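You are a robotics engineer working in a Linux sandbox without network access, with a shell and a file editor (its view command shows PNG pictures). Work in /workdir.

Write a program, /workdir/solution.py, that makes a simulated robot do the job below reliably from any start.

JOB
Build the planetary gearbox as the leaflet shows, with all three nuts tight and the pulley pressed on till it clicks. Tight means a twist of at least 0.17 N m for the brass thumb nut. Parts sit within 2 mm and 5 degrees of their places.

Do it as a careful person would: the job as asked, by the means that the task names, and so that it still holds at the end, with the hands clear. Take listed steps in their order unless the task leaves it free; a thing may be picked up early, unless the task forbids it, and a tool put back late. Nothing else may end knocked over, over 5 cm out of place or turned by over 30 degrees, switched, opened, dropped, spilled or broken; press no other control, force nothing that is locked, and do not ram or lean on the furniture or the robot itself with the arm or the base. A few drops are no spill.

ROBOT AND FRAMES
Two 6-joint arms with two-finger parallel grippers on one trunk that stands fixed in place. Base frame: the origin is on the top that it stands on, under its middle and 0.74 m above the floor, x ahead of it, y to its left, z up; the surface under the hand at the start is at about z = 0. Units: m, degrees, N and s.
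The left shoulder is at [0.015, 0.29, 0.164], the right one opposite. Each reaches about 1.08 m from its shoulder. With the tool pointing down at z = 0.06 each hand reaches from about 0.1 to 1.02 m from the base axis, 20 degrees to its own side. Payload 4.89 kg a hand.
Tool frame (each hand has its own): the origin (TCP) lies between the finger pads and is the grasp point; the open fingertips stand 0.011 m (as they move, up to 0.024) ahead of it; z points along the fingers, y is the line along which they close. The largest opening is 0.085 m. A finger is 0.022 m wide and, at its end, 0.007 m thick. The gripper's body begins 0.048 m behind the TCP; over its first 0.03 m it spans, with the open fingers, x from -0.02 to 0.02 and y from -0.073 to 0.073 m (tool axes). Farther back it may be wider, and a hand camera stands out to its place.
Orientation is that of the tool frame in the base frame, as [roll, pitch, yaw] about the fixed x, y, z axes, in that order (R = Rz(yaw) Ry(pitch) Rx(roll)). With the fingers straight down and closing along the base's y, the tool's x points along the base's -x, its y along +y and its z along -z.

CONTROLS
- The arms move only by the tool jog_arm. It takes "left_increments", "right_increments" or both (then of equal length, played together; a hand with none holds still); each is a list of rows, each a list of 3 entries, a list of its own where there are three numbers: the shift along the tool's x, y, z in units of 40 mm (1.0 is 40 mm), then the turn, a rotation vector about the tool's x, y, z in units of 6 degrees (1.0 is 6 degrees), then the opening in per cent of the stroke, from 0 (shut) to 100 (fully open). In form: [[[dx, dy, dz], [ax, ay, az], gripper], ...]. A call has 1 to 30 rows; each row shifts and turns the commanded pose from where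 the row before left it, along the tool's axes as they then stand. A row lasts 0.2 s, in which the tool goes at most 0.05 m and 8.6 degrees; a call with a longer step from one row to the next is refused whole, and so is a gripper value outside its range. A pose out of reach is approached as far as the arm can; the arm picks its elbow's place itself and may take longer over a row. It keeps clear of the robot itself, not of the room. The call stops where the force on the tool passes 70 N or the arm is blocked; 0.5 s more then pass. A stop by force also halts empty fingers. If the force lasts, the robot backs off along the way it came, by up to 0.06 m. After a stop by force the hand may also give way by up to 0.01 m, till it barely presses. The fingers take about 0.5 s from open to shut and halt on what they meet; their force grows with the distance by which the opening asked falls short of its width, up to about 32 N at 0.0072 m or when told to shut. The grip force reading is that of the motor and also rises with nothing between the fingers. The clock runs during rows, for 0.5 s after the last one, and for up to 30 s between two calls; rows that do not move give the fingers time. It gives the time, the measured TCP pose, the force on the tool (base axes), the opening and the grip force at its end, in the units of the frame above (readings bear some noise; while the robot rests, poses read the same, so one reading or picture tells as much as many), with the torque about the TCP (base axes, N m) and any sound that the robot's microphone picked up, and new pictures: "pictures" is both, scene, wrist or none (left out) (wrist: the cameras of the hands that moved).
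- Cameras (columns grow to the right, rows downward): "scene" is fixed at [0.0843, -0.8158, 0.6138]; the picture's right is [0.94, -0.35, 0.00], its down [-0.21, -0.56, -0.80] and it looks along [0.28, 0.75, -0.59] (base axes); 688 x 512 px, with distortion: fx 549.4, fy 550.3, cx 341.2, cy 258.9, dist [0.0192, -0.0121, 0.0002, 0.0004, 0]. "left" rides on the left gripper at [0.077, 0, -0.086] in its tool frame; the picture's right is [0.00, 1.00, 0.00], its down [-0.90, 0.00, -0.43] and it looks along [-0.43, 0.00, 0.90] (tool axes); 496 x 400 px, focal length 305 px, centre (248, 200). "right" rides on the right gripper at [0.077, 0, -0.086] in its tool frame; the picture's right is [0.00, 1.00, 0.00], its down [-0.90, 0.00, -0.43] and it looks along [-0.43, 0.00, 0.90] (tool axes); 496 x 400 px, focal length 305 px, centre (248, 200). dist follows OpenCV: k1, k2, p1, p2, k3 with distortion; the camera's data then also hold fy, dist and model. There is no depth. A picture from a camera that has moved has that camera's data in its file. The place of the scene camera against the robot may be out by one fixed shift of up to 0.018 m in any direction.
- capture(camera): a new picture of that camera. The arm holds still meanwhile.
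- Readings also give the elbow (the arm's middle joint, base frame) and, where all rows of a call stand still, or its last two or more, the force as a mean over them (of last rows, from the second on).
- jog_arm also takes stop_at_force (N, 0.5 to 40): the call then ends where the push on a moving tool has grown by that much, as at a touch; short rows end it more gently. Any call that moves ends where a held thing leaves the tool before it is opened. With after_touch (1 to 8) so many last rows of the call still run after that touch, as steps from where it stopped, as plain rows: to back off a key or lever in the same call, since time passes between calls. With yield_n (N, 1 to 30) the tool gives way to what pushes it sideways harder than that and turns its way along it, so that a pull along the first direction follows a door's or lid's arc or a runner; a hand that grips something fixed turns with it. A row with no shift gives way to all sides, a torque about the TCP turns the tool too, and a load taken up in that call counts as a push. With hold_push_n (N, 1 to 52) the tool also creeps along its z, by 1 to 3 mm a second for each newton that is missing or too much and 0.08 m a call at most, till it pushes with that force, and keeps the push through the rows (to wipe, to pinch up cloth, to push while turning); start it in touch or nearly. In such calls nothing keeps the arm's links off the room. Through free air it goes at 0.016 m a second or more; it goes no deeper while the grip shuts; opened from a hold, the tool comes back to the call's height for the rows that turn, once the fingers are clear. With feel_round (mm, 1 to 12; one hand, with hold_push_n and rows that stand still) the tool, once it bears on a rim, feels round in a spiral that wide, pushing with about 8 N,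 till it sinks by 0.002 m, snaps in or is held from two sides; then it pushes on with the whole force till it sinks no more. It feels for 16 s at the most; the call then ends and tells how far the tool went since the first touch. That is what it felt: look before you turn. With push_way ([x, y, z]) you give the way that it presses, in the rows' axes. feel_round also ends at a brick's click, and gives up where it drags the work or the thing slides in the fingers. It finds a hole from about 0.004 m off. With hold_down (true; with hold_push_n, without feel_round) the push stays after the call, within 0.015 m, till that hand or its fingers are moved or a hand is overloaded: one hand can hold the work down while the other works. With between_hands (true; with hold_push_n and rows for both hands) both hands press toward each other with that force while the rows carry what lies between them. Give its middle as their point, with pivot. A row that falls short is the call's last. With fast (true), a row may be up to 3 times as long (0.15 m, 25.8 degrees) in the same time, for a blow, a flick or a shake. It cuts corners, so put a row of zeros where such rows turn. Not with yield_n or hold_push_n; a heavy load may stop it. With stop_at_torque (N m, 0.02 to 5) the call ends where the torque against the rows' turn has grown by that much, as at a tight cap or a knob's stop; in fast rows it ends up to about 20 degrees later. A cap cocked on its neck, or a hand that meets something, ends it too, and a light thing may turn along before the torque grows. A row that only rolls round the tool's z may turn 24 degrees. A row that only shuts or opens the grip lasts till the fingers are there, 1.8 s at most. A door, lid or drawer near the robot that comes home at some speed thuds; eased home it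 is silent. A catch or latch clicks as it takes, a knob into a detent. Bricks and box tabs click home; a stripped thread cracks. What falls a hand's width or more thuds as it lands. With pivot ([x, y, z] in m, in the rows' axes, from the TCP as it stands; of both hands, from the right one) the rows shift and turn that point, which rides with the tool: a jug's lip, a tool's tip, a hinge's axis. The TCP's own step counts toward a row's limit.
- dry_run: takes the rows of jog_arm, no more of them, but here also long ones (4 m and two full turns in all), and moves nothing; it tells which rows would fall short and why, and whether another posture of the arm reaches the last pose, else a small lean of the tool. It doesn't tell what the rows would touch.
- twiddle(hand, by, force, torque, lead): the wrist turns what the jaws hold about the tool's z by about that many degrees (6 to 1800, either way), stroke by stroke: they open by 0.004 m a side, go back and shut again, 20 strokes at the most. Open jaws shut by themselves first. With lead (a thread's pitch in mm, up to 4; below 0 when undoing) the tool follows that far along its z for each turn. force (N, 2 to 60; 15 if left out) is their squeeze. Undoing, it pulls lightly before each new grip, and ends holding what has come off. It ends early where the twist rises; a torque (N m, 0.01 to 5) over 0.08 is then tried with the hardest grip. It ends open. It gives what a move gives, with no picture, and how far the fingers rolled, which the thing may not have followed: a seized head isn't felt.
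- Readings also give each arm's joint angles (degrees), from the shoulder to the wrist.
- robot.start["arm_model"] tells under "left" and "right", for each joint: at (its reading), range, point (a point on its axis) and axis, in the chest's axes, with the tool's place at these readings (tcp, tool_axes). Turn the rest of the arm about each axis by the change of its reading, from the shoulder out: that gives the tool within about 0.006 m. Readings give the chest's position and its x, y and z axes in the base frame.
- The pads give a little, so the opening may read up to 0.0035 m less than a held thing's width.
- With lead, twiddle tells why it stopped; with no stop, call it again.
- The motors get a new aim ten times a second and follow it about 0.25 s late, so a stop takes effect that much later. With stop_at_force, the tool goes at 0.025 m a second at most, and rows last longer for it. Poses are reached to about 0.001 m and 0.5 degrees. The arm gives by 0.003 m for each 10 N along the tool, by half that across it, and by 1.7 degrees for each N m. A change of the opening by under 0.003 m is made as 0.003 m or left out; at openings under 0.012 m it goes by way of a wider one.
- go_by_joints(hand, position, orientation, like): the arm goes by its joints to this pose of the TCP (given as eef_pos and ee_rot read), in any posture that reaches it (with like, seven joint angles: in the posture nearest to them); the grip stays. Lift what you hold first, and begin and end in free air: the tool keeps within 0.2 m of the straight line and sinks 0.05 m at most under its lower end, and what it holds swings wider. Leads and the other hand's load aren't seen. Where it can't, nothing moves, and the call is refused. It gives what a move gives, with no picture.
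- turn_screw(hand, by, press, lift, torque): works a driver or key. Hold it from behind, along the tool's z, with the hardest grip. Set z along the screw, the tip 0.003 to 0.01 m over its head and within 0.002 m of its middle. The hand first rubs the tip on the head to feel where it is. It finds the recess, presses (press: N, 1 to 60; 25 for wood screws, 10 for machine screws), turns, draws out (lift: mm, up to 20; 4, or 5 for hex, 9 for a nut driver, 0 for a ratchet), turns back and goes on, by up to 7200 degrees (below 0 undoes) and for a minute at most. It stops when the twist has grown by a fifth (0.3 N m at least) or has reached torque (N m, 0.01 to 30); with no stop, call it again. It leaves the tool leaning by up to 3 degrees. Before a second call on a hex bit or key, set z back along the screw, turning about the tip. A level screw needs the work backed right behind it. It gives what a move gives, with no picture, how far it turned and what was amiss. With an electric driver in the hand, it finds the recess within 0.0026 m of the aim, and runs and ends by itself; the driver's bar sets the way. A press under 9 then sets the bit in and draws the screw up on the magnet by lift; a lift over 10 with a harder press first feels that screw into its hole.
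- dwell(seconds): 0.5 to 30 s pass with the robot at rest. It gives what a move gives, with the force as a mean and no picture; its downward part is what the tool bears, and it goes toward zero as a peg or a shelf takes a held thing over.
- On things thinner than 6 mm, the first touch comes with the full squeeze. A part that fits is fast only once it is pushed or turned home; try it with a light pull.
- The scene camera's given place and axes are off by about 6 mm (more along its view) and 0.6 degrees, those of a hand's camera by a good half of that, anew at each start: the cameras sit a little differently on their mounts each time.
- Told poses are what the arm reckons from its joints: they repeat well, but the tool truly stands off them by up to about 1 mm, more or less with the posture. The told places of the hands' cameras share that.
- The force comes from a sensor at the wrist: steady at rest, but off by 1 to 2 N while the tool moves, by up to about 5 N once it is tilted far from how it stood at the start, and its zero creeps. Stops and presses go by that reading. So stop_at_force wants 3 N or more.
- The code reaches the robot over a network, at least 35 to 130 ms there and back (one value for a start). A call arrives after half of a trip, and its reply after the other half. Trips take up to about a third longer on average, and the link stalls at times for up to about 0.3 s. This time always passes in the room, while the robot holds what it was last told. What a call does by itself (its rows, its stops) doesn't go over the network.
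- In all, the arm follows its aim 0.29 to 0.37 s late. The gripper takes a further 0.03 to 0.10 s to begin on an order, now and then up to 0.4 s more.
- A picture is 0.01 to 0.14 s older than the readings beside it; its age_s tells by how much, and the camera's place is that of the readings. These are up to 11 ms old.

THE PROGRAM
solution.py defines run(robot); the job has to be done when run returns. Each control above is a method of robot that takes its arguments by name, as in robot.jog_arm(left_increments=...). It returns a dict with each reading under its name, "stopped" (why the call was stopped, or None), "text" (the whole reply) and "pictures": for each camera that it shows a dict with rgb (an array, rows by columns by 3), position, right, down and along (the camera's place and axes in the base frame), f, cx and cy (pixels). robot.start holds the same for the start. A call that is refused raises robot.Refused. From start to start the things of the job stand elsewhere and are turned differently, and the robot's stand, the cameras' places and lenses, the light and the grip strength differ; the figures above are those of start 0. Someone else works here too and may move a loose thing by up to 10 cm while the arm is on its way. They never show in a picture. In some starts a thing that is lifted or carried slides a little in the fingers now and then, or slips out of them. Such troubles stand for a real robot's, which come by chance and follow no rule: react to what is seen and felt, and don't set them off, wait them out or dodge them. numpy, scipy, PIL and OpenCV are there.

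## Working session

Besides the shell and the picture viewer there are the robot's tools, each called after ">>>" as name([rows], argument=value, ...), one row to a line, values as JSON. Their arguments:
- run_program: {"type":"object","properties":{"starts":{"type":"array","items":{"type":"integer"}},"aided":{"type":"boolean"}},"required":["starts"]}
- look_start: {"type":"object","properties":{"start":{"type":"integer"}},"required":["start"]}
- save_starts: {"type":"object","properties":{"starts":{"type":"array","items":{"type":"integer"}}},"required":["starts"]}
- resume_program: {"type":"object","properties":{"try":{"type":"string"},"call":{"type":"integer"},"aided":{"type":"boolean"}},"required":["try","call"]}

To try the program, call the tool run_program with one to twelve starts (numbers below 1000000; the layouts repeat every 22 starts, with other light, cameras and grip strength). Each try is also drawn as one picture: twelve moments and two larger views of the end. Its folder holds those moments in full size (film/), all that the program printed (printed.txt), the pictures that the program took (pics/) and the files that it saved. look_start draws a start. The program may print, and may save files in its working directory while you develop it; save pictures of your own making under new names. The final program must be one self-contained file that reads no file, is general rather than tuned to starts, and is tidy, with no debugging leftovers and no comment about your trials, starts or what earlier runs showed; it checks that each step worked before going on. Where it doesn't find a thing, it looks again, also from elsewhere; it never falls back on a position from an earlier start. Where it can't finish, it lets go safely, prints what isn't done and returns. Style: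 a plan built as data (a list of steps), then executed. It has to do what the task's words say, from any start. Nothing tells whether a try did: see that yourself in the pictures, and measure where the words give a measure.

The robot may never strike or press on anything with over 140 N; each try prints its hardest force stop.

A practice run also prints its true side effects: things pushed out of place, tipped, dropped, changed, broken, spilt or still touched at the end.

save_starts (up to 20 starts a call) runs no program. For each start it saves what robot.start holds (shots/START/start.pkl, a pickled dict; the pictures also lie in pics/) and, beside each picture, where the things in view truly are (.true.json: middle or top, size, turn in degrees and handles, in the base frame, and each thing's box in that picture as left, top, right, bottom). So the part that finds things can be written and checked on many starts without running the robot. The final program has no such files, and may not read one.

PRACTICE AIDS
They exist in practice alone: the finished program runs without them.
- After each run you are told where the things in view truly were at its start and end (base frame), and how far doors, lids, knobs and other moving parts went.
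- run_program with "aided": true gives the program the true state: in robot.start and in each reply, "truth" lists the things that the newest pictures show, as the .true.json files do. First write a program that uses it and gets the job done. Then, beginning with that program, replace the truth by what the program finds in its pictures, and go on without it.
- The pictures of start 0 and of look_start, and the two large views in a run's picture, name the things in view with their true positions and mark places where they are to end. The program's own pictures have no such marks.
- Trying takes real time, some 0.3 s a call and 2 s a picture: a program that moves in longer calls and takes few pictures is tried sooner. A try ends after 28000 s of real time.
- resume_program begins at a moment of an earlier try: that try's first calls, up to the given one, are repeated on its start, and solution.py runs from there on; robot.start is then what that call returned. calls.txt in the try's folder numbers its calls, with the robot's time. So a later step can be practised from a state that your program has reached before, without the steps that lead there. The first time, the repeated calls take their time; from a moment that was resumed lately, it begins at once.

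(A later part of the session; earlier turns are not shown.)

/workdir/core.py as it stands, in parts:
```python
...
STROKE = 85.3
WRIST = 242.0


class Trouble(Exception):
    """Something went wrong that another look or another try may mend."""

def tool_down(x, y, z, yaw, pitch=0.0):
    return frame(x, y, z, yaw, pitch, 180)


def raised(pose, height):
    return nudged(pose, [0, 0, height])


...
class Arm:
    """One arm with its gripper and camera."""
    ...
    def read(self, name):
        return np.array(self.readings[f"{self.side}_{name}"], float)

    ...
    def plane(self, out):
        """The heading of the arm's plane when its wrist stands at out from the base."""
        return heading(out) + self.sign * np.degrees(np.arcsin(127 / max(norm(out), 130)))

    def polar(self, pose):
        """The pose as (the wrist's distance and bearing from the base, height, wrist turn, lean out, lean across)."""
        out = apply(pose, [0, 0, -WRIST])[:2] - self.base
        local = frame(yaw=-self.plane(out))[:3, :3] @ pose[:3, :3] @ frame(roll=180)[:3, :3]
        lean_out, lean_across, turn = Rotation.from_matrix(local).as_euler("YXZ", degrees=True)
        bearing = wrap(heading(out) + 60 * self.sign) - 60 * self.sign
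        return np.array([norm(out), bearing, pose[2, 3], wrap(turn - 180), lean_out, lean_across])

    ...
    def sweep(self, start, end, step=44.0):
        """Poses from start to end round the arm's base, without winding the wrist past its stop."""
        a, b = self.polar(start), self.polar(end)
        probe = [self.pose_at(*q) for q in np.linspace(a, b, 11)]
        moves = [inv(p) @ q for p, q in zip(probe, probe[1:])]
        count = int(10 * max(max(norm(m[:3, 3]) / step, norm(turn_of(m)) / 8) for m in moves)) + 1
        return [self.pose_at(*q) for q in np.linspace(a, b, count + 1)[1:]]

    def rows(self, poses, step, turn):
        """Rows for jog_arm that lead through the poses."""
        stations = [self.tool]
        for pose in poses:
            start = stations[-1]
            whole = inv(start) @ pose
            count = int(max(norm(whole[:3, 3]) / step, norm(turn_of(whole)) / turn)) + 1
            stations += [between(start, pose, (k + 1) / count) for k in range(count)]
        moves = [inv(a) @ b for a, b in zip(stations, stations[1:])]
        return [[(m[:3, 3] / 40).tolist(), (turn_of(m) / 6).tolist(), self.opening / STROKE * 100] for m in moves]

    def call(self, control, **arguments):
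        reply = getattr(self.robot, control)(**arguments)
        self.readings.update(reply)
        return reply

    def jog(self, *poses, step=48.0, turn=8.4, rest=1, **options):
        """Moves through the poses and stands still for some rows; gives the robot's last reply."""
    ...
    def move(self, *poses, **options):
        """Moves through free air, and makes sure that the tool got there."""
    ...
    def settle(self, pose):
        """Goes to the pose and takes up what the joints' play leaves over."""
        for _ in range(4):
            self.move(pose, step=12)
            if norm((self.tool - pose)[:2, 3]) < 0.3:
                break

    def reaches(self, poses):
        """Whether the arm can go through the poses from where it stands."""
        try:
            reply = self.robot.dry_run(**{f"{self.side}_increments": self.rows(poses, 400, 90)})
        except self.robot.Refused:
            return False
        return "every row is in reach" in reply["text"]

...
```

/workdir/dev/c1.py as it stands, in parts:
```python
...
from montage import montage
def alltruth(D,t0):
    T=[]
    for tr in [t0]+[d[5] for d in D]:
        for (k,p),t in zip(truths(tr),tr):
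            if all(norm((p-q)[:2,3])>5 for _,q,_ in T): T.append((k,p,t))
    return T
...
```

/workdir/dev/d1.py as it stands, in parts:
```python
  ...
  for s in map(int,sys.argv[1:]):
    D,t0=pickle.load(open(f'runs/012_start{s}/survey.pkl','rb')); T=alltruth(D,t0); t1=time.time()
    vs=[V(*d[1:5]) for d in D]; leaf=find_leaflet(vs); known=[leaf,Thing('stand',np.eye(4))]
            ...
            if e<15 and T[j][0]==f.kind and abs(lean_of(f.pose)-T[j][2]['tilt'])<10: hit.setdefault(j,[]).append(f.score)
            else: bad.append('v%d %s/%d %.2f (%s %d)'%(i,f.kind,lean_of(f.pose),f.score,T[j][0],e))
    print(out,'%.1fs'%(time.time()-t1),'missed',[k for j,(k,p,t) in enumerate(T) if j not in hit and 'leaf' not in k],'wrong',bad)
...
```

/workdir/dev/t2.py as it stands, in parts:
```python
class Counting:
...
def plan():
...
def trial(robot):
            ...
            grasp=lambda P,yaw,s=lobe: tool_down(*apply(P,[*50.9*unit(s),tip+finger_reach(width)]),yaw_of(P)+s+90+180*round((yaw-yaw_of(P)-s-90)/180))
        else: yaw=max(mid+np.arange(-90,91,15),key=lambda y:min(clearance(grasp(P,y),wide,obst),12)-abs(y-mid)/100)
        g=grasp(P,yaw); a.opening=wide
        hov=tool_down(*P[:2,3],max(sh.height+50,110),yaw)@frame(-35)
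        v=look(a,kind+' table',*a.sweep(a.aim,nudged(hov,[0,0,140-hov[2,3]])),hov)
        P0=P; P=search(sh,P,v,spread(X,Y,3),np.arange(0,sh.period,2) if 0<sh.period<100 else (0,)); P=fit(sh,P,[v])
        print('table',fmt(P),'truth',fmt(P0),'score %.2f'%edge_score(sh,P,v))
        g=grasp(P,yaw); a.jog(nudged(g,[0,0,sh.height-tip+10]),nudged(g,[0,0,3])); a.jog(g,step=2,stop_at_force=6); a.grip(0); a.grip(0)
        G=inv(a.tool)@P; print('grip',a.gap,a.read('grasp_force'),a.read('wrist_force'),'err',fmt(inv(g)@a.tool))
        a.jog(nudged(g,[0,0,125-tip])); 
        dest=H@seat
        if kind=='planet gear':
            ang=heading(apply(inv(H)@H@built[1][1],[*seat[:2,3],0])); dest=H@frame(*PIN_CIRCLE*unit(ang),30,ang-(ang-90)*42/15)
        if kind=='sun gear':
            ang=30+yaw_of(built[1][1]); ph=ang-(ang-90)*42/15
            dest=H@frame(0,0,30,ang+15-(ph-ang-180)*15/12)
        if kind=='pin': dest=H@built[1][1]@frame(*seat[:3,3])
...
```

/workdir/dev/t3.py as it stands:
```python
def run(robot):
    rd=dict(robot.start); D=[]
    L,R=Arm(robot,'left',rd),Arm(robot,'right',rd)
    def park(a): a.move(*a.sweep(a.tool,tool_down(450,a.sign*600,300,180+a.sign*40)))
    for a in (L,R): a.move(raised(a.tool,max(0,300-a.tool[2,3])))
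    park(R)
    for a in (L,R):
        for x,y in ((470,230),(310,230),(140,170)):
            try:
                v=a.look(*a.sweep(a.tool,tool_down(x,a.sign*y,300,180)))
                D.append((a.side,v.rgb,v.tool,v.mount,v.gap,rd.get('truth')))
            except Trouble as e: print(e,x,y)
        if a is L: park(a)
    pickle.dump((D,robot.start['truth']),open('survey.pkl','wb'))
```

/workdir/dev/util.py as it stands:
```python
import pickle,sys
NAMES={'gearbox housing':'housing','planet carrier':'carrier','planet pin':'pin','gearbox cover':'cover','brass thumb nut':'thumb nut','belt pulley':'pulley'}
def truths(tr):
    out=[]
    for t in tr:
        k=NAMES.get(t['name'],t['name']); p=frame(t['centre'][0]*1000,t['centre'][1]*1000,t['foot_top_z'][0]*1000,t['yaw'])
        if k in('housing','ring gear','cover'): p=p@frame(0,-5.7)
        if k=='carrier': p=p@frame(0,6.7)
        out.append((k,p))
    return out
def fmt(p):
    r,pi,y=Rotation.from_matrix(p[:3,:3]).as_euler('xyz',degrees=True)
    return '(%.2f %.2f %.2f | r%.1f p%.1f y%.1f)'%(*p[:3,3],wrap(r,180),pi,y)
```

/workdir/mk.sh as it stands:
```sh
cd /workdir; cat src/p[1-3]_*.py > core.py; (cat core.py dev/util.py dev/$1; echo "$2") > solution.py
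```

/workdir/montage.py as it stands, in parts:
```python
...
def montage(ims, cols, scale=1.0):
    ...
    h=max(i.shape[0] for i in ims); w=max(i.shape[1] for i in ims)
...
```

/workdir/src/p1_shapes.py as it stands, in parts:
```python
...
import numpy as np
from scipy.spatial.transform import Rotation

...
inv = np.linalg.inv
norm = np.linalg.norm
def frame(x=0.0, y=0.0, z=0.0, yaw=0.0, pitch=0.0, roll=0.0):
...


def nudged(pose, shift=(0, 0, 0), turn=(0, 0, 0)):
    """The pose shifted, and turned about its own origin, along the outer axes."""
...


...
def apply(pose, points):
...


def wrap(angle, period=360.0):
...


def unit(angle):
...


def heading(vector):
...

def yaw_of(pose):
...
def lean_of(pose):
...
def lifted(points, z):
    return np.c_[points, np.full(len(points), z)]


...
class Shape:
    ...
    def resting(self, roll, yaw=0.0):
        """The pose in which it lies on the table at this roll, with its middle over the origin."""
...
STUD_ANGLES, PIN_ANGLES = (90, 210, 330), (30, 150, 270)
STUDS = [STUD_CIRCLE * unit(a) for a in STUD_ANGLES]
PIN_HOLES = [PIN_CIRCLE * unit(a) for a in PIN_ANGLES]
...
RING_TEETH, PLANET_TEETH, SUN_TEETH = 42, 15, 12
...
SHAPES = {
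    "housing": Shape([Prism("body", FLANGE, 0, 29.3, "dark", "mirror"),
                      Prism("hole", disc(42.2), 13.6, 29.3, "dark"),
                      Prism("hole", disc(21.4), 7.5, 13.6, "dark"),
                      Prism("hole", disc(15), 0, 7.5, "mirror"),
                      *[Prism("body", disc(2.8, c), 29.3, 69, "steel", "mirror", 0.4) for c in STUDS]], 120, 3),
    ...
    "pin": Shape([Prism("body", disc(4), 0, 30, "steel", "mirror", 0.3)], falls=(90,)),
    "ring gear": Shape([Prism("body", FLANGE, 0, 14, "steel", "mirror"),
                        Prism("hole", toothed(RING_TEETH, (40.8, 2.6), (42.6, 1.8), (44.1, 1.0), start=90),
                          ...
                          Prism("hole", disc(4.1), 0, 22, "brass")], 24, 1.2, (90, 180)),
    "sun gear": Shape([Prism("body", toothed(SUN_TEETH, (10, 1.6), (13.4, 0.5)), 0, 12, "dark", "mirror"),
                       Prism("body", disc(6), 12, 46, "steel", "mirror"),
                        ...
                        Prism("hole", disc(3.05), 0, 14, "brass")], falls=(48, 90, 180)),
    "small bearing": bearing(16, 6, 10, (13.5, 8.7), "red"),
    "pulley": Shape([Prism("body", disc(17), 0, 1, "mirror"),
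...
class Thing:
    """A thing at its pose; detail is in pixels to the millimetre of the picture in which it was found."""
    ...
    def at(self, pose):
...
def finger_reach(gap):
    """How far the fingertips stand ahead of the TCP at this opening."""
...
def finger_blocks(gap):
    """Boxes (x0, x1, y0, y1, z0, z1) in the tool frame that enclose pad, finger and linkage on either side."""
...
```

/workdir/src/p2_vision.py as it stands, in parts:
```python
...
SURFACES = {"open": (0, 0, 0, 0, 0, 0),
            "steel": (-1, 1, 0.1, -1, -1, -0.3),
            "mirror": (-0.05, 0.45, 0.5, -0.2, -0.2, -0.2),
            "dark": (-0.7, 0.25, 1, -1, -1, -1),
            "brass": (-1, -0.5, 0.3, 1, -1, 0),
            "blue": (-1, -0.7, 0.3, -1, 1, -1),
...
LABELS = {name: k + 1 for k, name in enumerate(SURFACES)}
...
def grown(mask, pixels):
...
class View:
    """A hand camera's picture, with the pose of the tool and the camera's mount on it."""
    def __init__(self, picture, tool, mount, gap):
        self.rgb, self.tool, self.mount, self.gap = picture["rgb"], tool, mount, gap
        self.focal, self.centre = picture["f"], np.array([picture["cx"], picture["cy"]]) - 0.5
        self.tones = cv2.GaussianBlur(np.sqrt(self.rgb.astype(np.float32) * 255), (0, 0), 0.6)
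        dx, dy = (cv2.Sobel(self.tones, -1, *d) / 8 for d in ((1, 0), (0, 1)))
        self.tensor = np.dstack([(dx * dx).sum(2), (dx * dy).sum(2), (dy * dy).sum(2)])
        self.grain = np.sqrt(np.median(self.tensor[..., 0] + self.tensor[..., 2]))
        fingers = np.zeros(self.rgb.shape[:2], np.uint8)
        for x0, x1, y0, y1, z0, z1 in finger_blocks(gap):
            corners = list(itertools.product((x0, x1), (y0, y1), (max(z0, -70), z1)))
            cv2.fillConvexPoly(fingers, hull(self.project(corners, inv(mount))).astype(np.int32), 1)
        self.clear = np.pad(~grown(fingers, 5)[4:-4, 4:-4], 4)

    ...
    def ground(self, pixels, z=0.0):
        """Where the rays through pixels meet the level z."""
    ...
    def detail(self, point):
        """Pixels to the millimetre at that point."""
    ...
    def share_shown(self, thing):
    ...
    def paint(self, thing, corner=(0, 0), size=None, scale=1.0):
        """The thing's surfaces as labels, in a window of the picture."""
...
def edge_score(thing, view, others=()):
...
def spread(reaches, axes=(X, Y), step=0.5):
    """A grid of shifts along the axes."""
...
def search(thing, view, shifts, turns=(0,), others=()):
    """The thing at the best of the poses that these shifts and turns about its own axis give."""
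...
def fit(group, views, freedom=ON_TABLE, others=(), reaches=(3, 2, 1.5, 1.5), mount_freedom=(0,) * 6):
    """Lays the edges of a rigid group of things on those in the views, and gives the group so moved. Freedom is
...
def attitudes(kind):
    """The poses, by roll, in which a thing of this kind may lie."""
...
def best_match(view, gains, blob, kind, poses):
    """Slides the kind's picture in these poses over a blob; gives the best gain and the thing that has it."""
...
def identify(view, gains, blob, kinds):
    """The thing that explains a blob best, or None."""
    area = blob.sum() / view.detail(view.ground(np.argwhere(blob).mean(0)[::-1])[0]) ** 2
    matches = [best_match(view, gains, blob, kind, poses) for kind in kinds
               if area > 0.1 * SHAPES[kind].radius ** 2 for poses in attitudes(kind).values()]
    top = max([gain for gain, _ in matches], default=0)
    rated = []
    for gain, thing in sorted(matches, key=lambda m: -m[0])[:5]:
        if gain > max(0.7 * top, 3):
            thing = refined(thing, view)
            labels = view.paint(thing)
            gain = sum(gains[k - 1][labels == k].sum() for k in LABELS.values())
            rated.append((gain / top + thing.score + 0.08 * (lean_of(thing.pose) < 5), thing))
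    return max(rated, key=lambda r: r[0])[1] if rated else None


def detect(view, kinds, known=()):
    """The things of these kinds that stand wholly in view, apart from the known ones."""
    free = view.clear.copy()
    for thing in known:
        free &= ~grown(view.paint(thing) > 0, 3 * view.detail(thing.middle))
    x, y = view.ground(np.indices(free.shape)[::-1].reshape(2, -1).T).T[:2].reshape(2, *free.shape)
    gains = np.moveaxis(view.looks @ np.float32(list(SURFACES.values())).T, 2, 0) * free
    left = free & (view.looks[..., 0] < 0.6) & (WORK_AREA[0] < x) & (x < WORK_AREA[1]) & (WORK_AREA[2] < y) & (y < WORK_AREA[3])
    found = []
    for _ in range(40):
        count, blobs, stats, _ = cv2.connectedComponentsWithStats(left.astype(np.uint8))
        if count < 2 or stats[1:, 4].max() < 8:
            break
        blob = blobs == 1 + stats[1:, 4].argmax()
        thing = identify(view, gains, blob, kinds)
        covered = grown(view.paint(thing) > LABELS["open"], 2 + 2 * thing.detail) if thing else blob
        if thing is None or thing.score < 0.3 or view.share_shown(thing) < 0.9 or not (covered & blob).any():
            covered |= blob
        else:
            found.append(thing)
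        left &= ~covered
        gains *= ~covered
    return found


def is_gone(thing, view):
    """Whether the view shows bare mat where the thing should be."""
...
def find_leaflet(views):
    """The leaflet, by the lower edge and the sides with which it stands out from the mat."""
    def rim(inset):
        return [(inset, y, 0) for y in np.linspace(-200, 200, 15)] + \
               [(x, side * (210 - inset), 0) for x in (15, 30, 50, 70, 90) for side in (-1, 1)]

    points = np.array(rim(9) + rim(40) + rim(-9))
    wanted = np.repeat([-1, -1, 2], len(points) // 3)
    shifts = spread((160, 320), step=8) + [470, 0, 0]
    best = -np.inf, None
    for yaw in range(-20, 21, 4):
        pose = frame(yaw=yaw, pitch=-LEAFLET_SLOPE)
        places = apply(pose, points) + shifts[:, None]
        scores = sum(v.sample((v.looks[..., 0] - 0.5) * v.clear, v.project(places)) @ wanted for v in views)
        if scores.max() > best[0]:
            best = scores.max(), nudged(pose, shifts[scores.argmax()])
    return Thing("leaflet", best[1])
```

View /workdir/v/a.png

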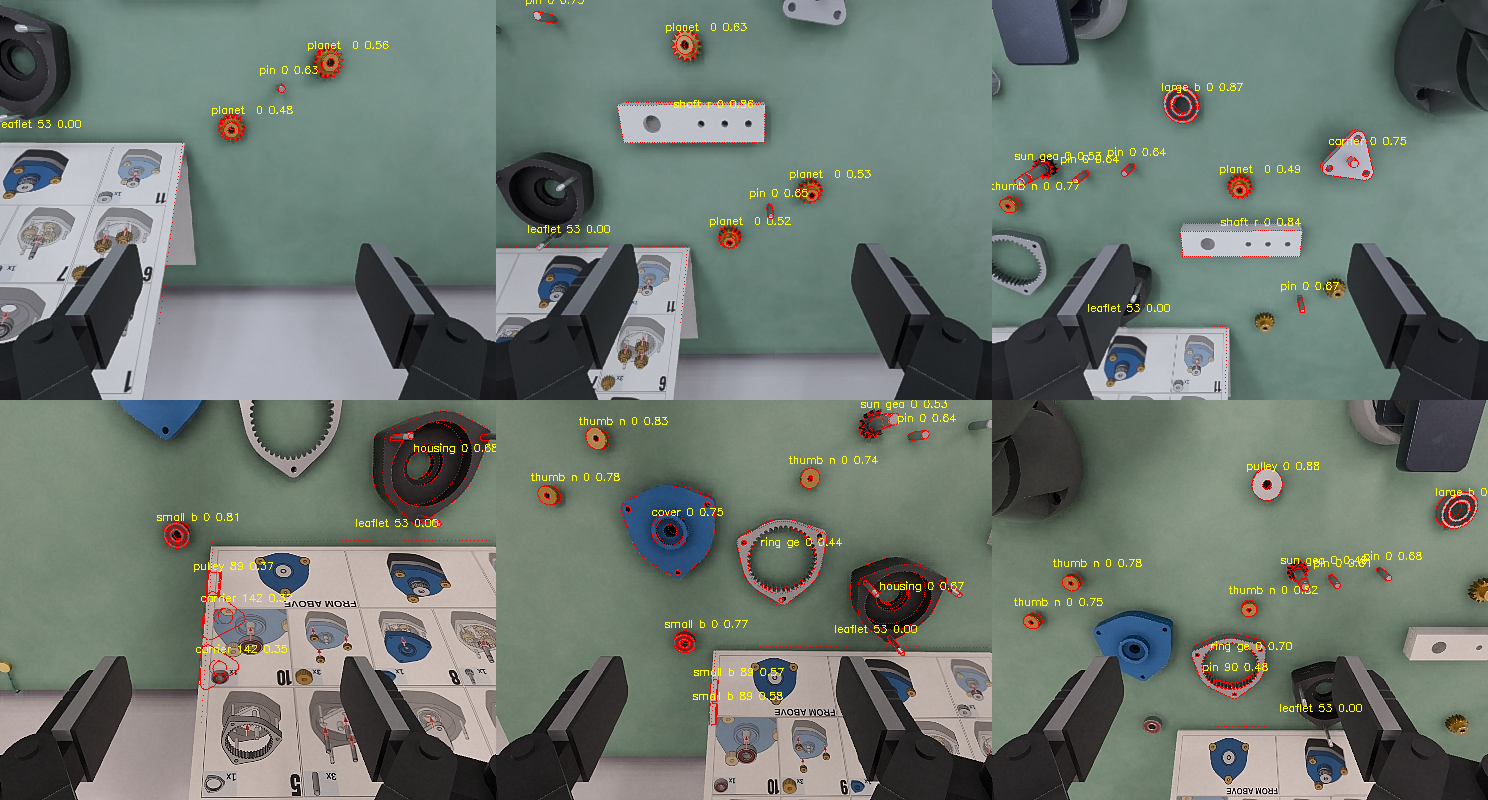

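```bash
cd /workdir && python3 - <<'EOF'
s=open('src/p2_vision.py').read()
s=s.replace('''    area = blob.sum() / view.detail(view.ground(np.argwhere(blob).mean(0)[::-1])[0]) ** 2
    matches = [best_match(view, gains, blob, kind, poses) for kind in kinds
               if area > 0.1 * SHAPES[kind].radius ** 2 for poses in attitudes(kind).values()]
''','''    square = view.detail(view.ground(np.argwhere(blob).mean(0)[::-1])[0]) ** 2
    evidence = dict(zip(SURFACES, np.maximum(gains[:, blob], 0).sum(1) / square))
    matches = []
    for kind in kinds:
        shape = SHAPES[kind]
        if 0.15 < max(evidence[p.face] for p in shape.prisms if p.role == "body") / shape.radius ** 2 \\
                and blob.sum() / square < 12 * shape.radius * max(shape.radius, shape.height):
            matches += [best_match(view, gains, blob, kind, poses) for poses in attitudes(kind).values()]
''')
s=s.replace('''        free &= ~grown(view.paint(thing) > 0, 3 * view.detail(thing.middle))''','''        free &= ~grown(view.paint(thing) > 0, 3 + 4 * view.detail(thing.pose[:3, 3]))''')
s=s.replace('''    return Thing("leaflet", best[1])''','''    return fit([Thing("leaflet", best[1])], views, reaches=(12, 9, 6, 4, 3))[0]''')
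s=s.replace('''        covered = grown(view.paint(thing) > LABELS["open"], 2 + 2 * thing.detail) if thing else blob
        if thing is None or thing.score < 0.3 or''','''        covered = grown(view.paint(thing) > LABELS["open"], 2 + 3 * thing.detail) if thing else blob
        if thing is None or thing.score < 0.3 or''')
open('src/p2_vision.py','w').write(s)
s=open('src/p1_shapes.py').read()
s=s.replace('''    return np.c_[points, np.full(len(points), z)]''','''    return np.column_stack([points, np.full(len(points), z)])''')
open('src/p1_shapes.py','w').write(s)
s=open('dev/c1.py').read()
s=s.replace("def alltruth(D,t0):\n    T=[]\n    for tr in [t0]+[d[5] for d in D]:","def alltruth(D,t0,s=None):\n    import json,glob\n    T=[]\n    for tr in [t0]+[d[5] for d in D]+[json.load(open(f))['things'] for f in glob.glob(f'shots/{(s or 0)%22}/pics/*.true.json') if s]:")
open('dev/c1.py','w').write(s)
s=open('dev/d1.py').read()
s=s.replace("alltruth(D,t0)","alltruth(D,t0,s)").replace("            else: bad","            elif f.kind in('shaft rest','pulley') and f.kind not in [t[0] for t in T] and f.score>.5: pass\n            else: bad")
open('dev/d1.py','w').write(s)
EOF
sh mk.sh t3.py ""; (python3 dev/d1.py 110 111 112 113 114 & python3 dev/d1.py 115 116 117 118 119 120; wait)
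```

```text
110 leaf [502. -68.  -0.] vs [ 0.  0. 90.] 1.7s 16.4s missed [] wrong ['v0 pin/90 0.56 (planet gear 75)']
111 leaf [489. 128.   2.] vs [ 0.  0. 90.] 1.8s 20.1s missed [] wrong []
112 leaf [502. -83.   0.] vs [ 0.  0. 90.] 1.7s 20.7s missed [] wrong ['v1 carrier/143 0.31 (planet gear 172)']
113 leaf [523. -16.   1.] vs [ 0.  0. 90.] 1.8s 19.1s missed [] wrong ['v4 pulley/89 0.43 (thumb nut 186)', 'v4 pin/0 0.36 (thumb nut 237)', 'v5 cover/0 0.70 (cover 15)']
114 leaf [515.   1.   1.] vs [ 0.  0. 90.] 1.8s 18.8s missed [] wrong []
115 leaf [512.  88.   1.] vs [ 0.  0. 90.] 1.8s 21.3s missed [] wrong []
116 leaf [443. 119.  -2.] vs [440. 120.  -1.] 1.5s 20.1s missed [] wrong ['v3 thumb nut/48 0.36 (cover 305)']
117 leaf [518.  -7.  -1.] vs [514.  -9.  -1.] 1.5s 17.4s missed [] wrong []
118 leaf [511. -30.   3.] vs [ 0.  0. 90.] 1.8s 17.6s missed [] wrong ['v2 pin/90 0.35 (housing 194)']
119 leaf [512. -58.   0.] vs [ 0.  0. 90.] 1.3s 20.6s missed [] wrong []
120 leaf [512.  67.  -3.] vs [513.  80.  -3.] 1.6s 19.1s missed [] wrong ['v1 carrier/143 0.32 (large bearing 146)', 'v1 pin/0 0.40 (large bearing 93)']
```

```bash
cd /workdir && cat > dev/h1.py <<'EOF'
import sys; sys.path+=['.','dev']
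from d1 import *
D=pickle.load(open('runs/010_start17/views.pkl','rb'))+pickle.load(open('runs/011_start17/views.pkl','rb'))
ims=[]
for d in D:
    if d[0].endswith('held') and d[5]>3:
        v=V(*d[2:6]); im=cv2.resize(np.ascontiguousarray(v.rgb[...,::-1]),None,fx=2,fy=2,interpolation=cv2.INTER_CUBIC)
        m=cv2.resize(v.clear.astype(np.uint8),None,fx=2,fy=2,interpolation=cv2.INTER_NEAREST)
        cv2.drawContours(im,cv2.findContours(m,cv2.RETR_LIST,cv2.CHAIN_APPROX_NONE)[0],-1,(0,0,255),1)
        ims.append(im[340:680,350:650])
cv2.imwrite('v/a.png',montage(ims[:10],5))
EOF
python3 dev/h1.py
```

```text
(no output)
```

View /workdir/v/a.png

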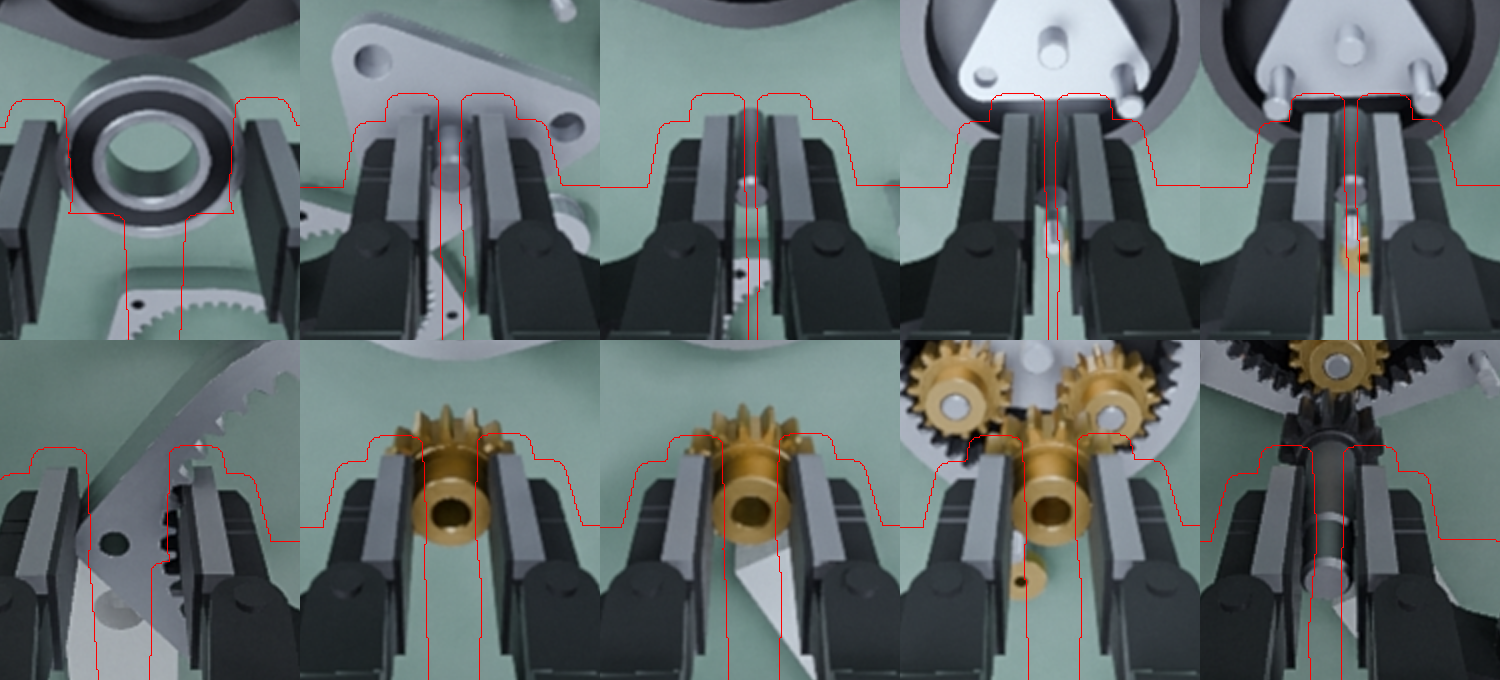

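```bash
cd /workdir && python3 - <<'EOF'
s=open('src/p2_vision.py').read()
s=s.replace('''        self.rgb, self.tool, self.mount, self.gap = picture["rgb"], tool, mount, gap''','''        self.picture, self.rgb, self.tool, self.mount, self.gap = picture, picture["rgb"], tool, mount, gap''')
s=s.replace("self.clear = np.pad(~grown(fingers, 5)[4:-4, 4:-4], 4)","self.clear = np.pad(~grown(fingers, 3)[4:-4, 4:-4], 4)")
open('src/p2_vision.py','w').write(s)
s=open('src/p3_arm.py').read()
s=s.replace('''WRIST = 242.0
''','''WRIST = 242.0
HAND_BLOCKS = [(-28, 28, -42, 42, -98, -48), (-38, 38, -38, 38, -200, -98), (-54, 102, -20, 20, -120, -80),
               (-58, 58, -58, 58, -300, -185)]
''')
s=s.replace('''    def rows(self, poses, step, turn):''','''    def suits(self, pose):
        """Whether the pose lies in the part of the table where this arm works with ease."""
        radius, _, _, turn, _, _ = self.polar(pose)
        return 255 < radius < 900 and abs(turn) < 150 and self.sign * pose[1, 3] > -190

    def clearance(self, tool, gap, points, load=None):
        """How far hand, wrist and load keep from the points and from the table, with the tool at this pose."""
        across = np.r_[unit(self.plane(apply(tool, [0, 0, -WRIST])[:2] - self.base) + 90), 0] @ tool[:3, :3]
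        knuckle = -WRIST * Z - 100 * np.cross(Z, across) / norm(across[:2])
        blocks = finger_blocks(gap) + HAND_BLOCKS
        blocks += [np.c_[c - 55, c + 55].ravel() for c in (knuckle, knuckle + 120 * self.sign * across)]
        if load is not None:
            blocks += [np.c_[load.skin.min(0), load.skin.max(0)].ravel()]
        low, high = np.array(blocks)[:, ::2], np.array(blocks)[:, 1::2]
        local = apply(inv(tool), points)
        local = local[((local > low.min(0) - 30) & (local < high.max(0) + 30)).all(1)][:, None]
        apart = norm(np.maximum(np.maximum(low - local, local - high), 0), axis=2).min(initial=30)
        return apart, tool[2, 3] + np.minimum(low * tool[2, :3], high * tool[2, :3]).sum(1).min()

    def rows(self, poses, step, turn):''')
s=s.replace('''    def reaches(self, poses):
        """Whether the arm can go through the poses from where it stands."""
        try:
            reply = self.robot.dry_run(**{f"{self.side}_increments": self.rows(poses, 400, 90)})''','''    def reaches(self, pose):
        """Whether the arm can get to the pose from where it stands."""
        way = self.sweep(self.tool, raised(pose, 100))[::-6][::-1] + [pose]
        try:
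            reply = self.robot.dry_run(**{f"{self.side}_increments": self.rows(way, 400, 90)})''')
open('src/p3_arm.py','w').write(s)
EOF
cat > src/p4_grips.py <<'EOF'
# ---------------------------------------------------------------- ways to hold a part

@dataclass(frozen=True)
class Neck:
    """Where the pads can hold a part: it has this width from low to high, across each of the closings."""
    width: float
    low: float
    high: float
    offset: float = 0.0
    closings: tuple = tuple(range(0, 180, 15))

    def point(self, closing, z):
        return np.r_[self.offset * unit(closing), z]


NECKS = {
    "housing": [Neck(10.3, 14, 29, 45.85, PIN_ANGLES)],
    "large bearing": [Neck(42, 0, 12)],
    "carrier": [Neck(10, 29, 42), Neck(20, 0, 20)],
    "pin": [Neck(8, 0, 30)],
    "ring gear": [Neck(23.2, 0, 14, 50.9, STUD_ANGLES)],
    "planet gear": [Neck(18, 12, 22), Neck(32, 0, 12)],
    "sun gear": [Neck(12, 12, 46)],
    "cover": [Neck(42, 18, 28)],
    "thumb nut": [Neck(22, 5, 14)],
    "small bearing": [Neck(32, 0, 10)],
    "pulley": [Neck(34, 0, 16)],
}
SAME_BOTH_ENDS = ("large bearing", "pin", "small bearing", "pulley")


@dataclass
class Hold:
    """A tool pose that holds a part. A relay only serves to set the part down again, in the pose 'landing'."""
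    part: Thing
    tool: np.ndarray
    width: float
    cost: float
    landing: np.ndarray = None
    spare: float = 14.0
    arm: Arm = None


def ends_up(part):
    """The part, and the same part described the other way up if its two ends are alike."""
    flipped = part.at(part.pose @ frame(z=part.shape.height, roll=180))
    return [p for p in (part, flipped) if lean_of(p.pose) < 100] if part.kind in SAME_BOTH_ENDS else [part]


def on_table(shape, pose):
    """The pose moved so that the shape rests on the table with its middle over the origin."""
    turned = nudged(pose, -apply(pose, [0, 0, shape.height / 2]))
    return raised(turned, -apply(turned, shape.skin)[:, 2].min())


def fitting_holds(part, tip):
    """Holds along the part's axis, with the fingertips this far above its foot."""
    neck = NECKS[part.kind][0]
    for end, closing, side in itertools.product(ends_up(part), neck.closings, (-90, 90)):
        if lean_of(end.pose) < 62:
            grip = tool_down(*neck.point(closing, tip + finger_reach(neck.width)), closing + side)
            yield Hold(end, end.pose @ grip, neck.width, 0.0)


def pad_place(part, neck, closing, axes, landing):
    """The tool pose with these axes that has most of the neck between the pads, and that length."""
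    middle = neck.point(closing, (neck.low + neck.high) / 2)
    to_tool = axes.T @ part.pose[:3, :3]
    line = np.arange(neck.low, neck.high, 0.5)[:, None] * Z - middle[2] * Z
    line, skin = line @ to_tool.T, (part.shape.skin - middle) @ to_tool.T
    wider = skin[(abs(skin[:, 1]) > neck.width / 2 + 0.8) & (abs(skin[:, 1]) < neck.width / 2 + 13)]
    tips = spread((20, 24), (X, Z), 1.0)

    def within(points, margin):
        return (abs(points[:, 0] - tips[:, :1]) < 11 + margin) & (points[:, 2] < tips[:, 2:] + margin)

    length = within(line, -0.5).sum(1) / 2 * ~within(wider, 1.2).any(1)
    for pose in (part.pose, landing):
        up = pose[2, :3] @ to_tool.T
        length *= apply(pose, middle)[2] + tips @ up - 11 * abs(up[0]) > 1.0
    best = np.argmax(np.minimum(length, 14) - 0.05 * norm(tips, axis=1))
    tool = np.eye(4)
    tool[:3, :3], tool[:3, 3] = axes, apply(part.pose, middle) + axes @ (tips[best] - finger_reach(neck.width) * Z)
    return tool, length[best]


def relay_holds(part):
    """Holds, most of them slanted, by which the part can be set down elsewhere and more nearly upright."""
    for end, neck in itertools.product(ends_up(part), NECKS[part.kind]):
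        tilt = lean_of(end.pose)
        level = heading(np.cross(Z, end.pose[:3, 2]) @ end.pose[:3, :3])
        lying = 20 < tilt < 160
        for closing, side in itertools.product([level] if lying else neck.closings, (-1, 1)):
            across = end.pose[:3, :3] @ np.r_[unit(closing), 0]
            hinge = across if tilt > 20 else end.pose[:3, :3] @ np.r_[unit(level), 0]
            for goal in {0, *map(abs, end.shape.falls)}:
                if not -10 < tilt - goal < 110:
                    continue
                turn = Rotation.from_rotvec(np.radians(goal - tilt) * hinge).as_matrix()
                landing = on_table(end.shape, nudged(end.pose, turn=(goal - tilt) * hinge))
                for lean in range(-50, 51, 5) if lying else (-45, -35, -25, 0, 25, 35, 45):
                    axes = nudged(tool_down(0, 0, 0, heading(across) + 90 * side), turn=lean * across)[:3, :3]
                    lean_after = np.degrees(np.arccos(np.clip(-(turn @ axes)[2, 2], -1, 1)))
                    if lean_after < 61:
                        tool, length = pad_place(end, neck, closing, axes, landing)
                        if length >= 3:
                            cost = 20 + goal / 3 + (lean ** 2 + lean_after ** 2) / 600 - min(length, 8)
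                            yield Hold(end, tool, neck.width, cost, landing)


EOF
cat > src/p5_table.py <<'EOF'
# ---------------------------------------------------------------- the work on the table

CRUISE = 125.0
LOOSE_KINDS = (*NECKS, "shaft rest")
FLANGED = ("housing", "ring gear", "cover")

# Rounds of (x, distance to the side, height, yaw) from which each hand looks the table over.
SURVEYS = (((470, 230, 300, 180), (310, 230, 300, 180), (140, 170, 300, 180)),
           ((520, 400, 300, 150), (330, 400, 240, 100), (440, 110, 290, 180), (300, 110, 230, 200), (170, 130, 230, 130)))


def merit(thing):
    return thing.score + 0.5 * thing.detail + 0.15 * (lean_of(thing.pose) < 5)


class Table:
    """What lies where, and the two arms that look at it and move it."""

    def __init__(self, robot):
        readings = dict(robot.start)
        self.arms = [Arm(robot, side, readings) for side in ("left", "right")]
        self.arm = self.arms[0]
        self.fixed = [Thing("stand", np.eye(4))]
        self.loose, self.built = [], []
        self.load, self.width = None, 0.0
        self.surveys = itertools.cycle(SURVEYS[::-1])

    # ---- moving about

    def obstacles(self, without=None):
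        points = [thing.skin for thing in self.fixed + self.loose + self.built if thing is not without]
        behind = [thing.skin[::5] * [1, 1, share] for thing in self.fixed[1:] for share in (0.1, 0.4, 0.7)]
        return np.vstack(points + behind)

    def lifted_clear(self, pose, points, margin):
        """The pose raised till the hand and its load keep the margin from everything."""
        gap = self.arm.gap if self.load else STROKE
        while min(self.arm.clearance(pose, gap, points, self.load)) < margin and pose[2, 3] < 420:
            pose = raised(pose, 8)
        return pose

    def route(self, goal):
        """Poses to the goal over whatever is in the way; a load is carried low and slowly."""
        arm, points = self.arm, self.obstacles()
        step, margin, floor = (24, 15, 0) if self.load else (42, 24, CRUISE)
        way = [arm.tool] + arm.sweep(arm.tool, goal, step)
        heights = np.array([self.lifted_clear(raised(p, max(floor - p[2, 3], 0) if floor else 0), points, margin)[2, 3]
                            for p in way])
        run = np.arange(len(way)) * step
        heights = (heights - 0.7 * abs(run - run[:, None])).max(1)
        return [raised(pose, z - pose[2, 3]) for pose, z in zip(way, heights)] + [goal]

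    def travel(self, goal, look=False):
        go = self.arm.look if look else self.arm.move
        try:
            return go(*self.route(goal), step=32 if self.load else 49)
        finally:
            self.check_load()

    def look_from(self, pose):
        if not self.load:
            self.arm.opening = STROKE
        return self.travel(self.lifted_clear(pose, self.obstacles(), 15), look=True)

    def park(self):
        spot = tool_down(450, self.arm.sign * 600, 300, 180 + self.arm.sign * 40)
        if norm((self.arm.tool - spot)[:3, 3]) > 20:
            self.travel(spot)

    def use(self, arm):
        if arm is not self.arm:
            self.park()
            self.arm = arm

    # ---- looking

    def take_in(self, view, kinds=LOOSE_KINDS):
        """Brings the list of loose things up to date with a view; gives those found in it."""
        self.loose = [thing for thing in self.loose if not is_gone(thing, view)]
        cut_off = [thing for thing in self.loose if 0 < view.share_shown(thing) < 0.9]
        found = detect(view, kinds, self.fixed + self.built + cut_off)
        for new in found:
            rivals = [old for old in self.loose
                      if norm((old.middle - new.middle)[:2]) < max(0.8 * old.shape.radius, 0.8 * new.shape.radius, 12)]
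            if all(merit(new) > merit(old) for old in rivals):
                self.loose = [old for old in self.loose if old not in rivals] + [new]
        LOG("found", [(t.kind, fmt(t.pose), round(t.score, 2)) for t in found])  #D
        return found

    def survey_views(self, stations):
        views = []
        for arm in sorted(self.arms, key=lambda a: a is not self.arm):
            self.use(arm)
            views += [(arm, self.look_from(tool_down(x, arm.sign * y, z, arm.sign * yaw))) for x, y, z, yaw in stations]
        return views

    def take_in_all(self, views, kinds=LOOSE_KINDS):
        for view in views:
            self.take_in(view, kinds)
        self.loose = [thing for thing in self.loose if not any(is_gone(thing, view) for view in views)]

    def look_around(self):
        """The first look: finds the leaflet and the parts, and the true places of the two hand cameras."""
        for self.arm in self.arms:
            self.arm.move(raised(self.arm.tool, max(300 - self.arm.tool[2, 3], 0)))
        self.use(self.arms[0])
        taken = self.survey_views(SURVEYS[0])
        self.fixed[1:] = [find_leaflet([view for _, view in taken])]
        self.take_in_all([view for _, view in taken], FLANGED)
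        for arm in self.arms[::-1]:
            self.use(arm)
            self.calibrate()
        views = [View(view.picture, view.tool, arm.mount, view.gap) for arm, view in taken]
        self.fixed[1:] = fit(self.fixed[1:], views, reaches=(9, 6, 4, 3))
        self.loose = []
        self.take_in_all(views)

    def calibrate(self):
        """Finds the camera's place on the hand, by looking at one large part from all sides."""
        arm = self.arm
        for _ in range(4):
            plans = []
            for part in [thing for thing in self.loose if thing.kind in FLANGED and thing.score > 0.45]:
                middle = arm.plane(part.middle[:2] - arm.base) + 180
                poses = [tool_down(*part.middle[:2], part.shape.height / 2 + z, middle + turn) @ frame(back)
                         for turn, back, z in ((-100, 0, 85), (-30, -20, 170), (30, -45, 75), (100, 0, 85))]
                if all(map(arm.suits, poses)):
                    plans.append((part.kind == "housing", part.score, part, poses))
            if plans:
                *_, part, poses = max(plans, key=lambda plan: plan[:2])
                views = [self.look_from(pose) for pose in poses]
                start, = min([[t] for t in detect(views[1], [part.kind], self.fixed)] or [[part]],
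                             key=lambda t: norm(t[0].middle - part.middle))
                placed, = fit([start], views, reaches=(14, 12, 9, 6, 4, 3, 2, 1.5, 1.5),
                              mount_freedom=(5, 5, 5, 1, 1, 1))
                LOG("calibration", arm.side, part.kind, fmt(placed.pose), fmt(views[0].mount), [round(edge_score(placed, v), 2) for v in views])  #D
                if min(edge_score(placed, view) for view in views) > 0.42:
                    arm.mount = views[0].mount
                    return
                self.loose.remove(part)
            self.take_in_all([view for _, view in self.survey_views(next(self.surveys))], FLANGED)
            self.use(arm)
        raise Trouble(f"the {arm.side} hand's camera could not be calibrated")

    def candidate(self, kind):
        """The likeliest loose part of this kind; the table is looked over again if none is known."""
        for _ in range(3):
            known = [thing for thing in self.loose if thing.kind == kind]
            if known:
                return max(known, key=lambda t: min(t.score, 0.45) + 0.15 * (lean_of(t.pose) < 5)
                           + 0.05 * (self.arm.sign * t.middle[1] > 0))
            self.take_in_all([view for _, view in self.survey_views(next(self.surveys))])
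        raise Missing(f"no {kind} is to be seen")

    def inspect(self, hold):
        """Measures the part from close by, from the side from which it is to be taken."""
        part, arm = hold.part, self.arm
        station = nudged(hold.tool, part.middle - hold.tool[:3, 3]) @ frame(-25, 0, -85 - part.shape.radius / 2)
        view = self.look_from(station)
        self.loose = [t for t in self.loose if t.kind != part.kind or norm(t.middle - part.middle) > 5]
        found = [thing for thing in self.take_in(view) if thing.kind == part.kind]
        nearest = min(found, key=lambda t: norm(t.middle - part.middle), default=None)
        if nearest is None:
            self.look_near(part.middle)
        if nearest is None or norm(nearest.middle - part.middle) > 30:
            raise Trouble(f"the {part.kind} is not where it was")
        self.loose = [t for t in self.loose if t.kind != part.kind or norm(t.middle - nearest.middle) > 8] + [nearest]
        return nearest

    def look_near(self, point):
        """Takes in the surroundings of a point from higher up."""
        out = point[:2] - self.arm.base
        out *= np.clip(norm(out), 270, 850) / norm(out)
        self.take_in(self.look_from(tool_down(*self.arm.base + out, 290, self.arm.plane(out) + 180)))

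    # ---- taking and setting down

    def choose_hold(self, part, tip, fitters):
        """The best way to take the part: so that one of the fitters can fit it, else as a relay."""
        points = self.obstacles(part)
        for holds, arms in ((fitting_holds(part, tip), fitters), (relay_holds(part), self.arms)):
            rated = []
            for hold, arm in itertools.product(holds, arms):
                if not arm.suits(hold.tool):
                    continue
                for spare in (14, 7):
                    apart, above = arm.clearance(hold.tool, hold.width + spare, points)
                    if apart > 2 and above > 0.3:
                        cost = (hold.cost - min(apart, 10) - spare / 4 + abs(arm.polar(hold.tool)[3]) / 40
                                + 3 * (arm is not self.arm) - arm.sign * part.middle[1] / 100)
                        rated.append(replace(hold, cost=cost, spare=spare, arm=arm))
                        break
            for hold in sorted(rated, key=lambda h: h.cost)[:20]:
                self.use(hold.arm)
                if hold.arm.reaches(hold.tool):
                    return hold
        raise Trouble(f"the {part.kind} cannot be gripped where it lies")

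    def pick(self, part, hold):
        arm = self.arm
        local = apply(inv(hold.tool), part.skin)
        back = finger_reach(hold.width) - local[:, 2].min() + 8
        height = max(-apply(inv(hold.tool), arm.tool[:3, 3])[2], back)
        arm.opening = hold.width + hold.spare
        arm.move(hold.tool @ frame(z=-height), hold.tool @ frame(z=-back - 6), step=30)
        arm.settle(hold.tool @ frame(z=-back))
        blocked = arm.jog(hold.tool, step=4, stop_at_force=5)["stopped"]
        if not blocked:
            arm.grip(0)
        LOG("grip", arm.gap, "err", fmt(inv(hold.tool) @ arm.tool), blocked)  #D
        if blocked or not -3.5 < arm.gap - hold.width < 2:
            self.let_go(hold.width + hold.spare, back + 10)
            raise Trouble(f"the fingers did not get hold of the {part.kind}")
        self.loose.remove(part)
        self.load, self.width = hold.part.at(inv(arm.tool) @ hold.part.pose), arm.gap

    def check_load(self):
        """Raises Trouble if the part has left the fingers, and notes where to look for it."""
        if self.load and self.arm.gap < self.width - 3.5:
            lost, self.load = self.load, None
            below = (self.arm.tool @ lost.pose)[:2, 3]
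            self.loose.append(Thing(lost.kind, frame(*below), score=1.0))
            raise Trouble(f"the {lost.kind} slipped out of the fingers")

    def let_go(self, opening, retreat):
        self.arm.grip(opening)
        self.load = None
        self.arm.move(self.arm.tool @ frame(z=-retreat), step=20)

    def set_down(self, landing, fitters, roomy=False):
        """Sets the load down in the pose 'landing', on a free spot from which one of the fitters can take it."""
        arm, load, points = self.arm, self.load, self.obstacles()
        here = (arm.tool @ load.pose)[:2, 3]
        spots = spread((160, 360), step=20) + [310, 0, 0]
        room = cKDTree(points[:, :2]).query(spots[:, :2])[0] - load.shape.radius
        ease = np.array([[norm(spot[:2] - a.base) - 600 * (a.sign * spot[1] < -150) for a in fitters] for spot in spots])
        ease = ease.min(1) - 40 if roomy else ease.max(1)
        costs = norm(spots[:, :2] - here, axis=1) - 8 * np.minimum(room, 40) + 1e3 * (room < 12) + 1e3 * (ease < 290)
        rated = []
        for k, yaw in itertools.product(np.argsort(costs)[:12], range(0, 360, 30)):
            pose = frame(*spots[k], yaw) @ landing
            tool = pose @ inv(load.pose)
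            if arm.suits(tool):
                apart, above = arm.clearance(tool, self.width + 12, points)
                if apart > 6 and above > 0.3:
                    rated.append((costs[k] + abs(arm.polar(tool)[3] - arm.polar(arm.tool)[3]) - 5 * apart, pose, tool))
        for _, pose, tool in sorted(rated, key=lambda r: r[0])[:20]:
            if arm.reaches(tool):
                self.travel(raised(tool, 16))
                arm.jog(raised(tool, -4), step=1.5, stop_at_force=3 + WEIGHTS.get(load.kind, 0))
                self.check_load()
                LOG("set down", load.kind, fmt(pose), "err", fmt(inv(tool) @ arm.tool))  #D
                self.let_go(self.width + 12, finger_reach(self.width) - load.skin[:, 2].min() + 10)
                self.loose.append(Thing(load.kind, pose, score=1.0))
                return
        raise Trouble(f"there is no free spot for the {load.kind}")

    def take(self, kind, tip, fitters):
        """Finds a part and takes it; tells whether it is now held so that it can be fitted."""
        hold = self.choose_hold(self.candidate(kind), tip, fitters)
        part = self.inspect(hold)
        hold = self.choose_hold(part, tip, fitters)
        LOG("hold", self.arm.side, fmt(hold.tool), hold.width, hold.spare, "relay" if hold.landing is not None else "direct", "part", fmt(part.pose))  #D
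        self.pick(part, hold)
        if hold.landing is not None:
            self.set_down(hold.landing, fitters)
        return hold.landing is None


EOF
cat > src/p6_build.py <<'EOF'
# ---------------------------------------------------------------- the plan

@dataclass(frozen=True)
class Step:
    """One part to fit. Heights are above the housing's foot: seat is that of the part's foot when it is home,
    entry that at which it can first meet the gearbox. The fingertips hold it tip above its foot."""
    kind: str
    action: str
    tip: float
    seat: float = 0.0
    entry: float = 0.0
    place: tuple = (0.0, 0.0)
    rides_on: str = "housing"


PLAN = [
    Step("housing", "stand", 16),
    Step("large bearing", "seat", 6.8, 8, 14),
    Step("carrier", "seat", 30.5, 1, 20),
    *[Step("pin", "seat", 14, 24, 30, tuple(hole), "carrier") for hole in PIN_HOLES],
    Step("ring gear", "seat", 3, 30, 69),
    *[Step("planet gear", "seat", 14.5, 30, 54, tuple(hole), "carrier") for hole in PIN_HOLES],
    Step("sun gear", "seat", 27, 30, 43),
    Step("cover", "seat", 19.5, 44, 89),
    *[Step("thumb nut", "screw", 5.5, 62, 69, tuple(stud)) for stud in STUDS],
    Step("small bearing", "seat", 5.8, 67, 89),
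    Step("pulley", "press", 1.5, 77, 89),
]
ATTEMPTS = 10
NUT_TORQUE = 0.25


class Gearbox(Table):
    """Carries out the steps of the plan."""

    def part(self, kind):
        return next(thing for thing in self.built if thing.kind == kind)

    def all_of(self, *kinds):
        return [thing for thing in self.built if thing.kind in kinds]

    def shift(self, things, moved):
        """Moves things of the gearbox as a fit has moved the first of them."""
        motion = moved.pose @ inv(things[0].pose)
        for thing in things:
            thing.pose = motion @ thing.pose

    def measure(self, view):
        """Brings the gearbox's place, and the turn of its carrier, up to date; tells whether it was found."""
        held = [self.load.at(view.tool @ self.load.pose)] if self.load else []
        top = self.all_of(*FLANGED)[-1]
        others = held + [thing for thing in self.built if thing is not top]
        moved, = fit([search(top, view, spread((5, 5), step=1), (-2, 0, 2), others)], [view], others=others)
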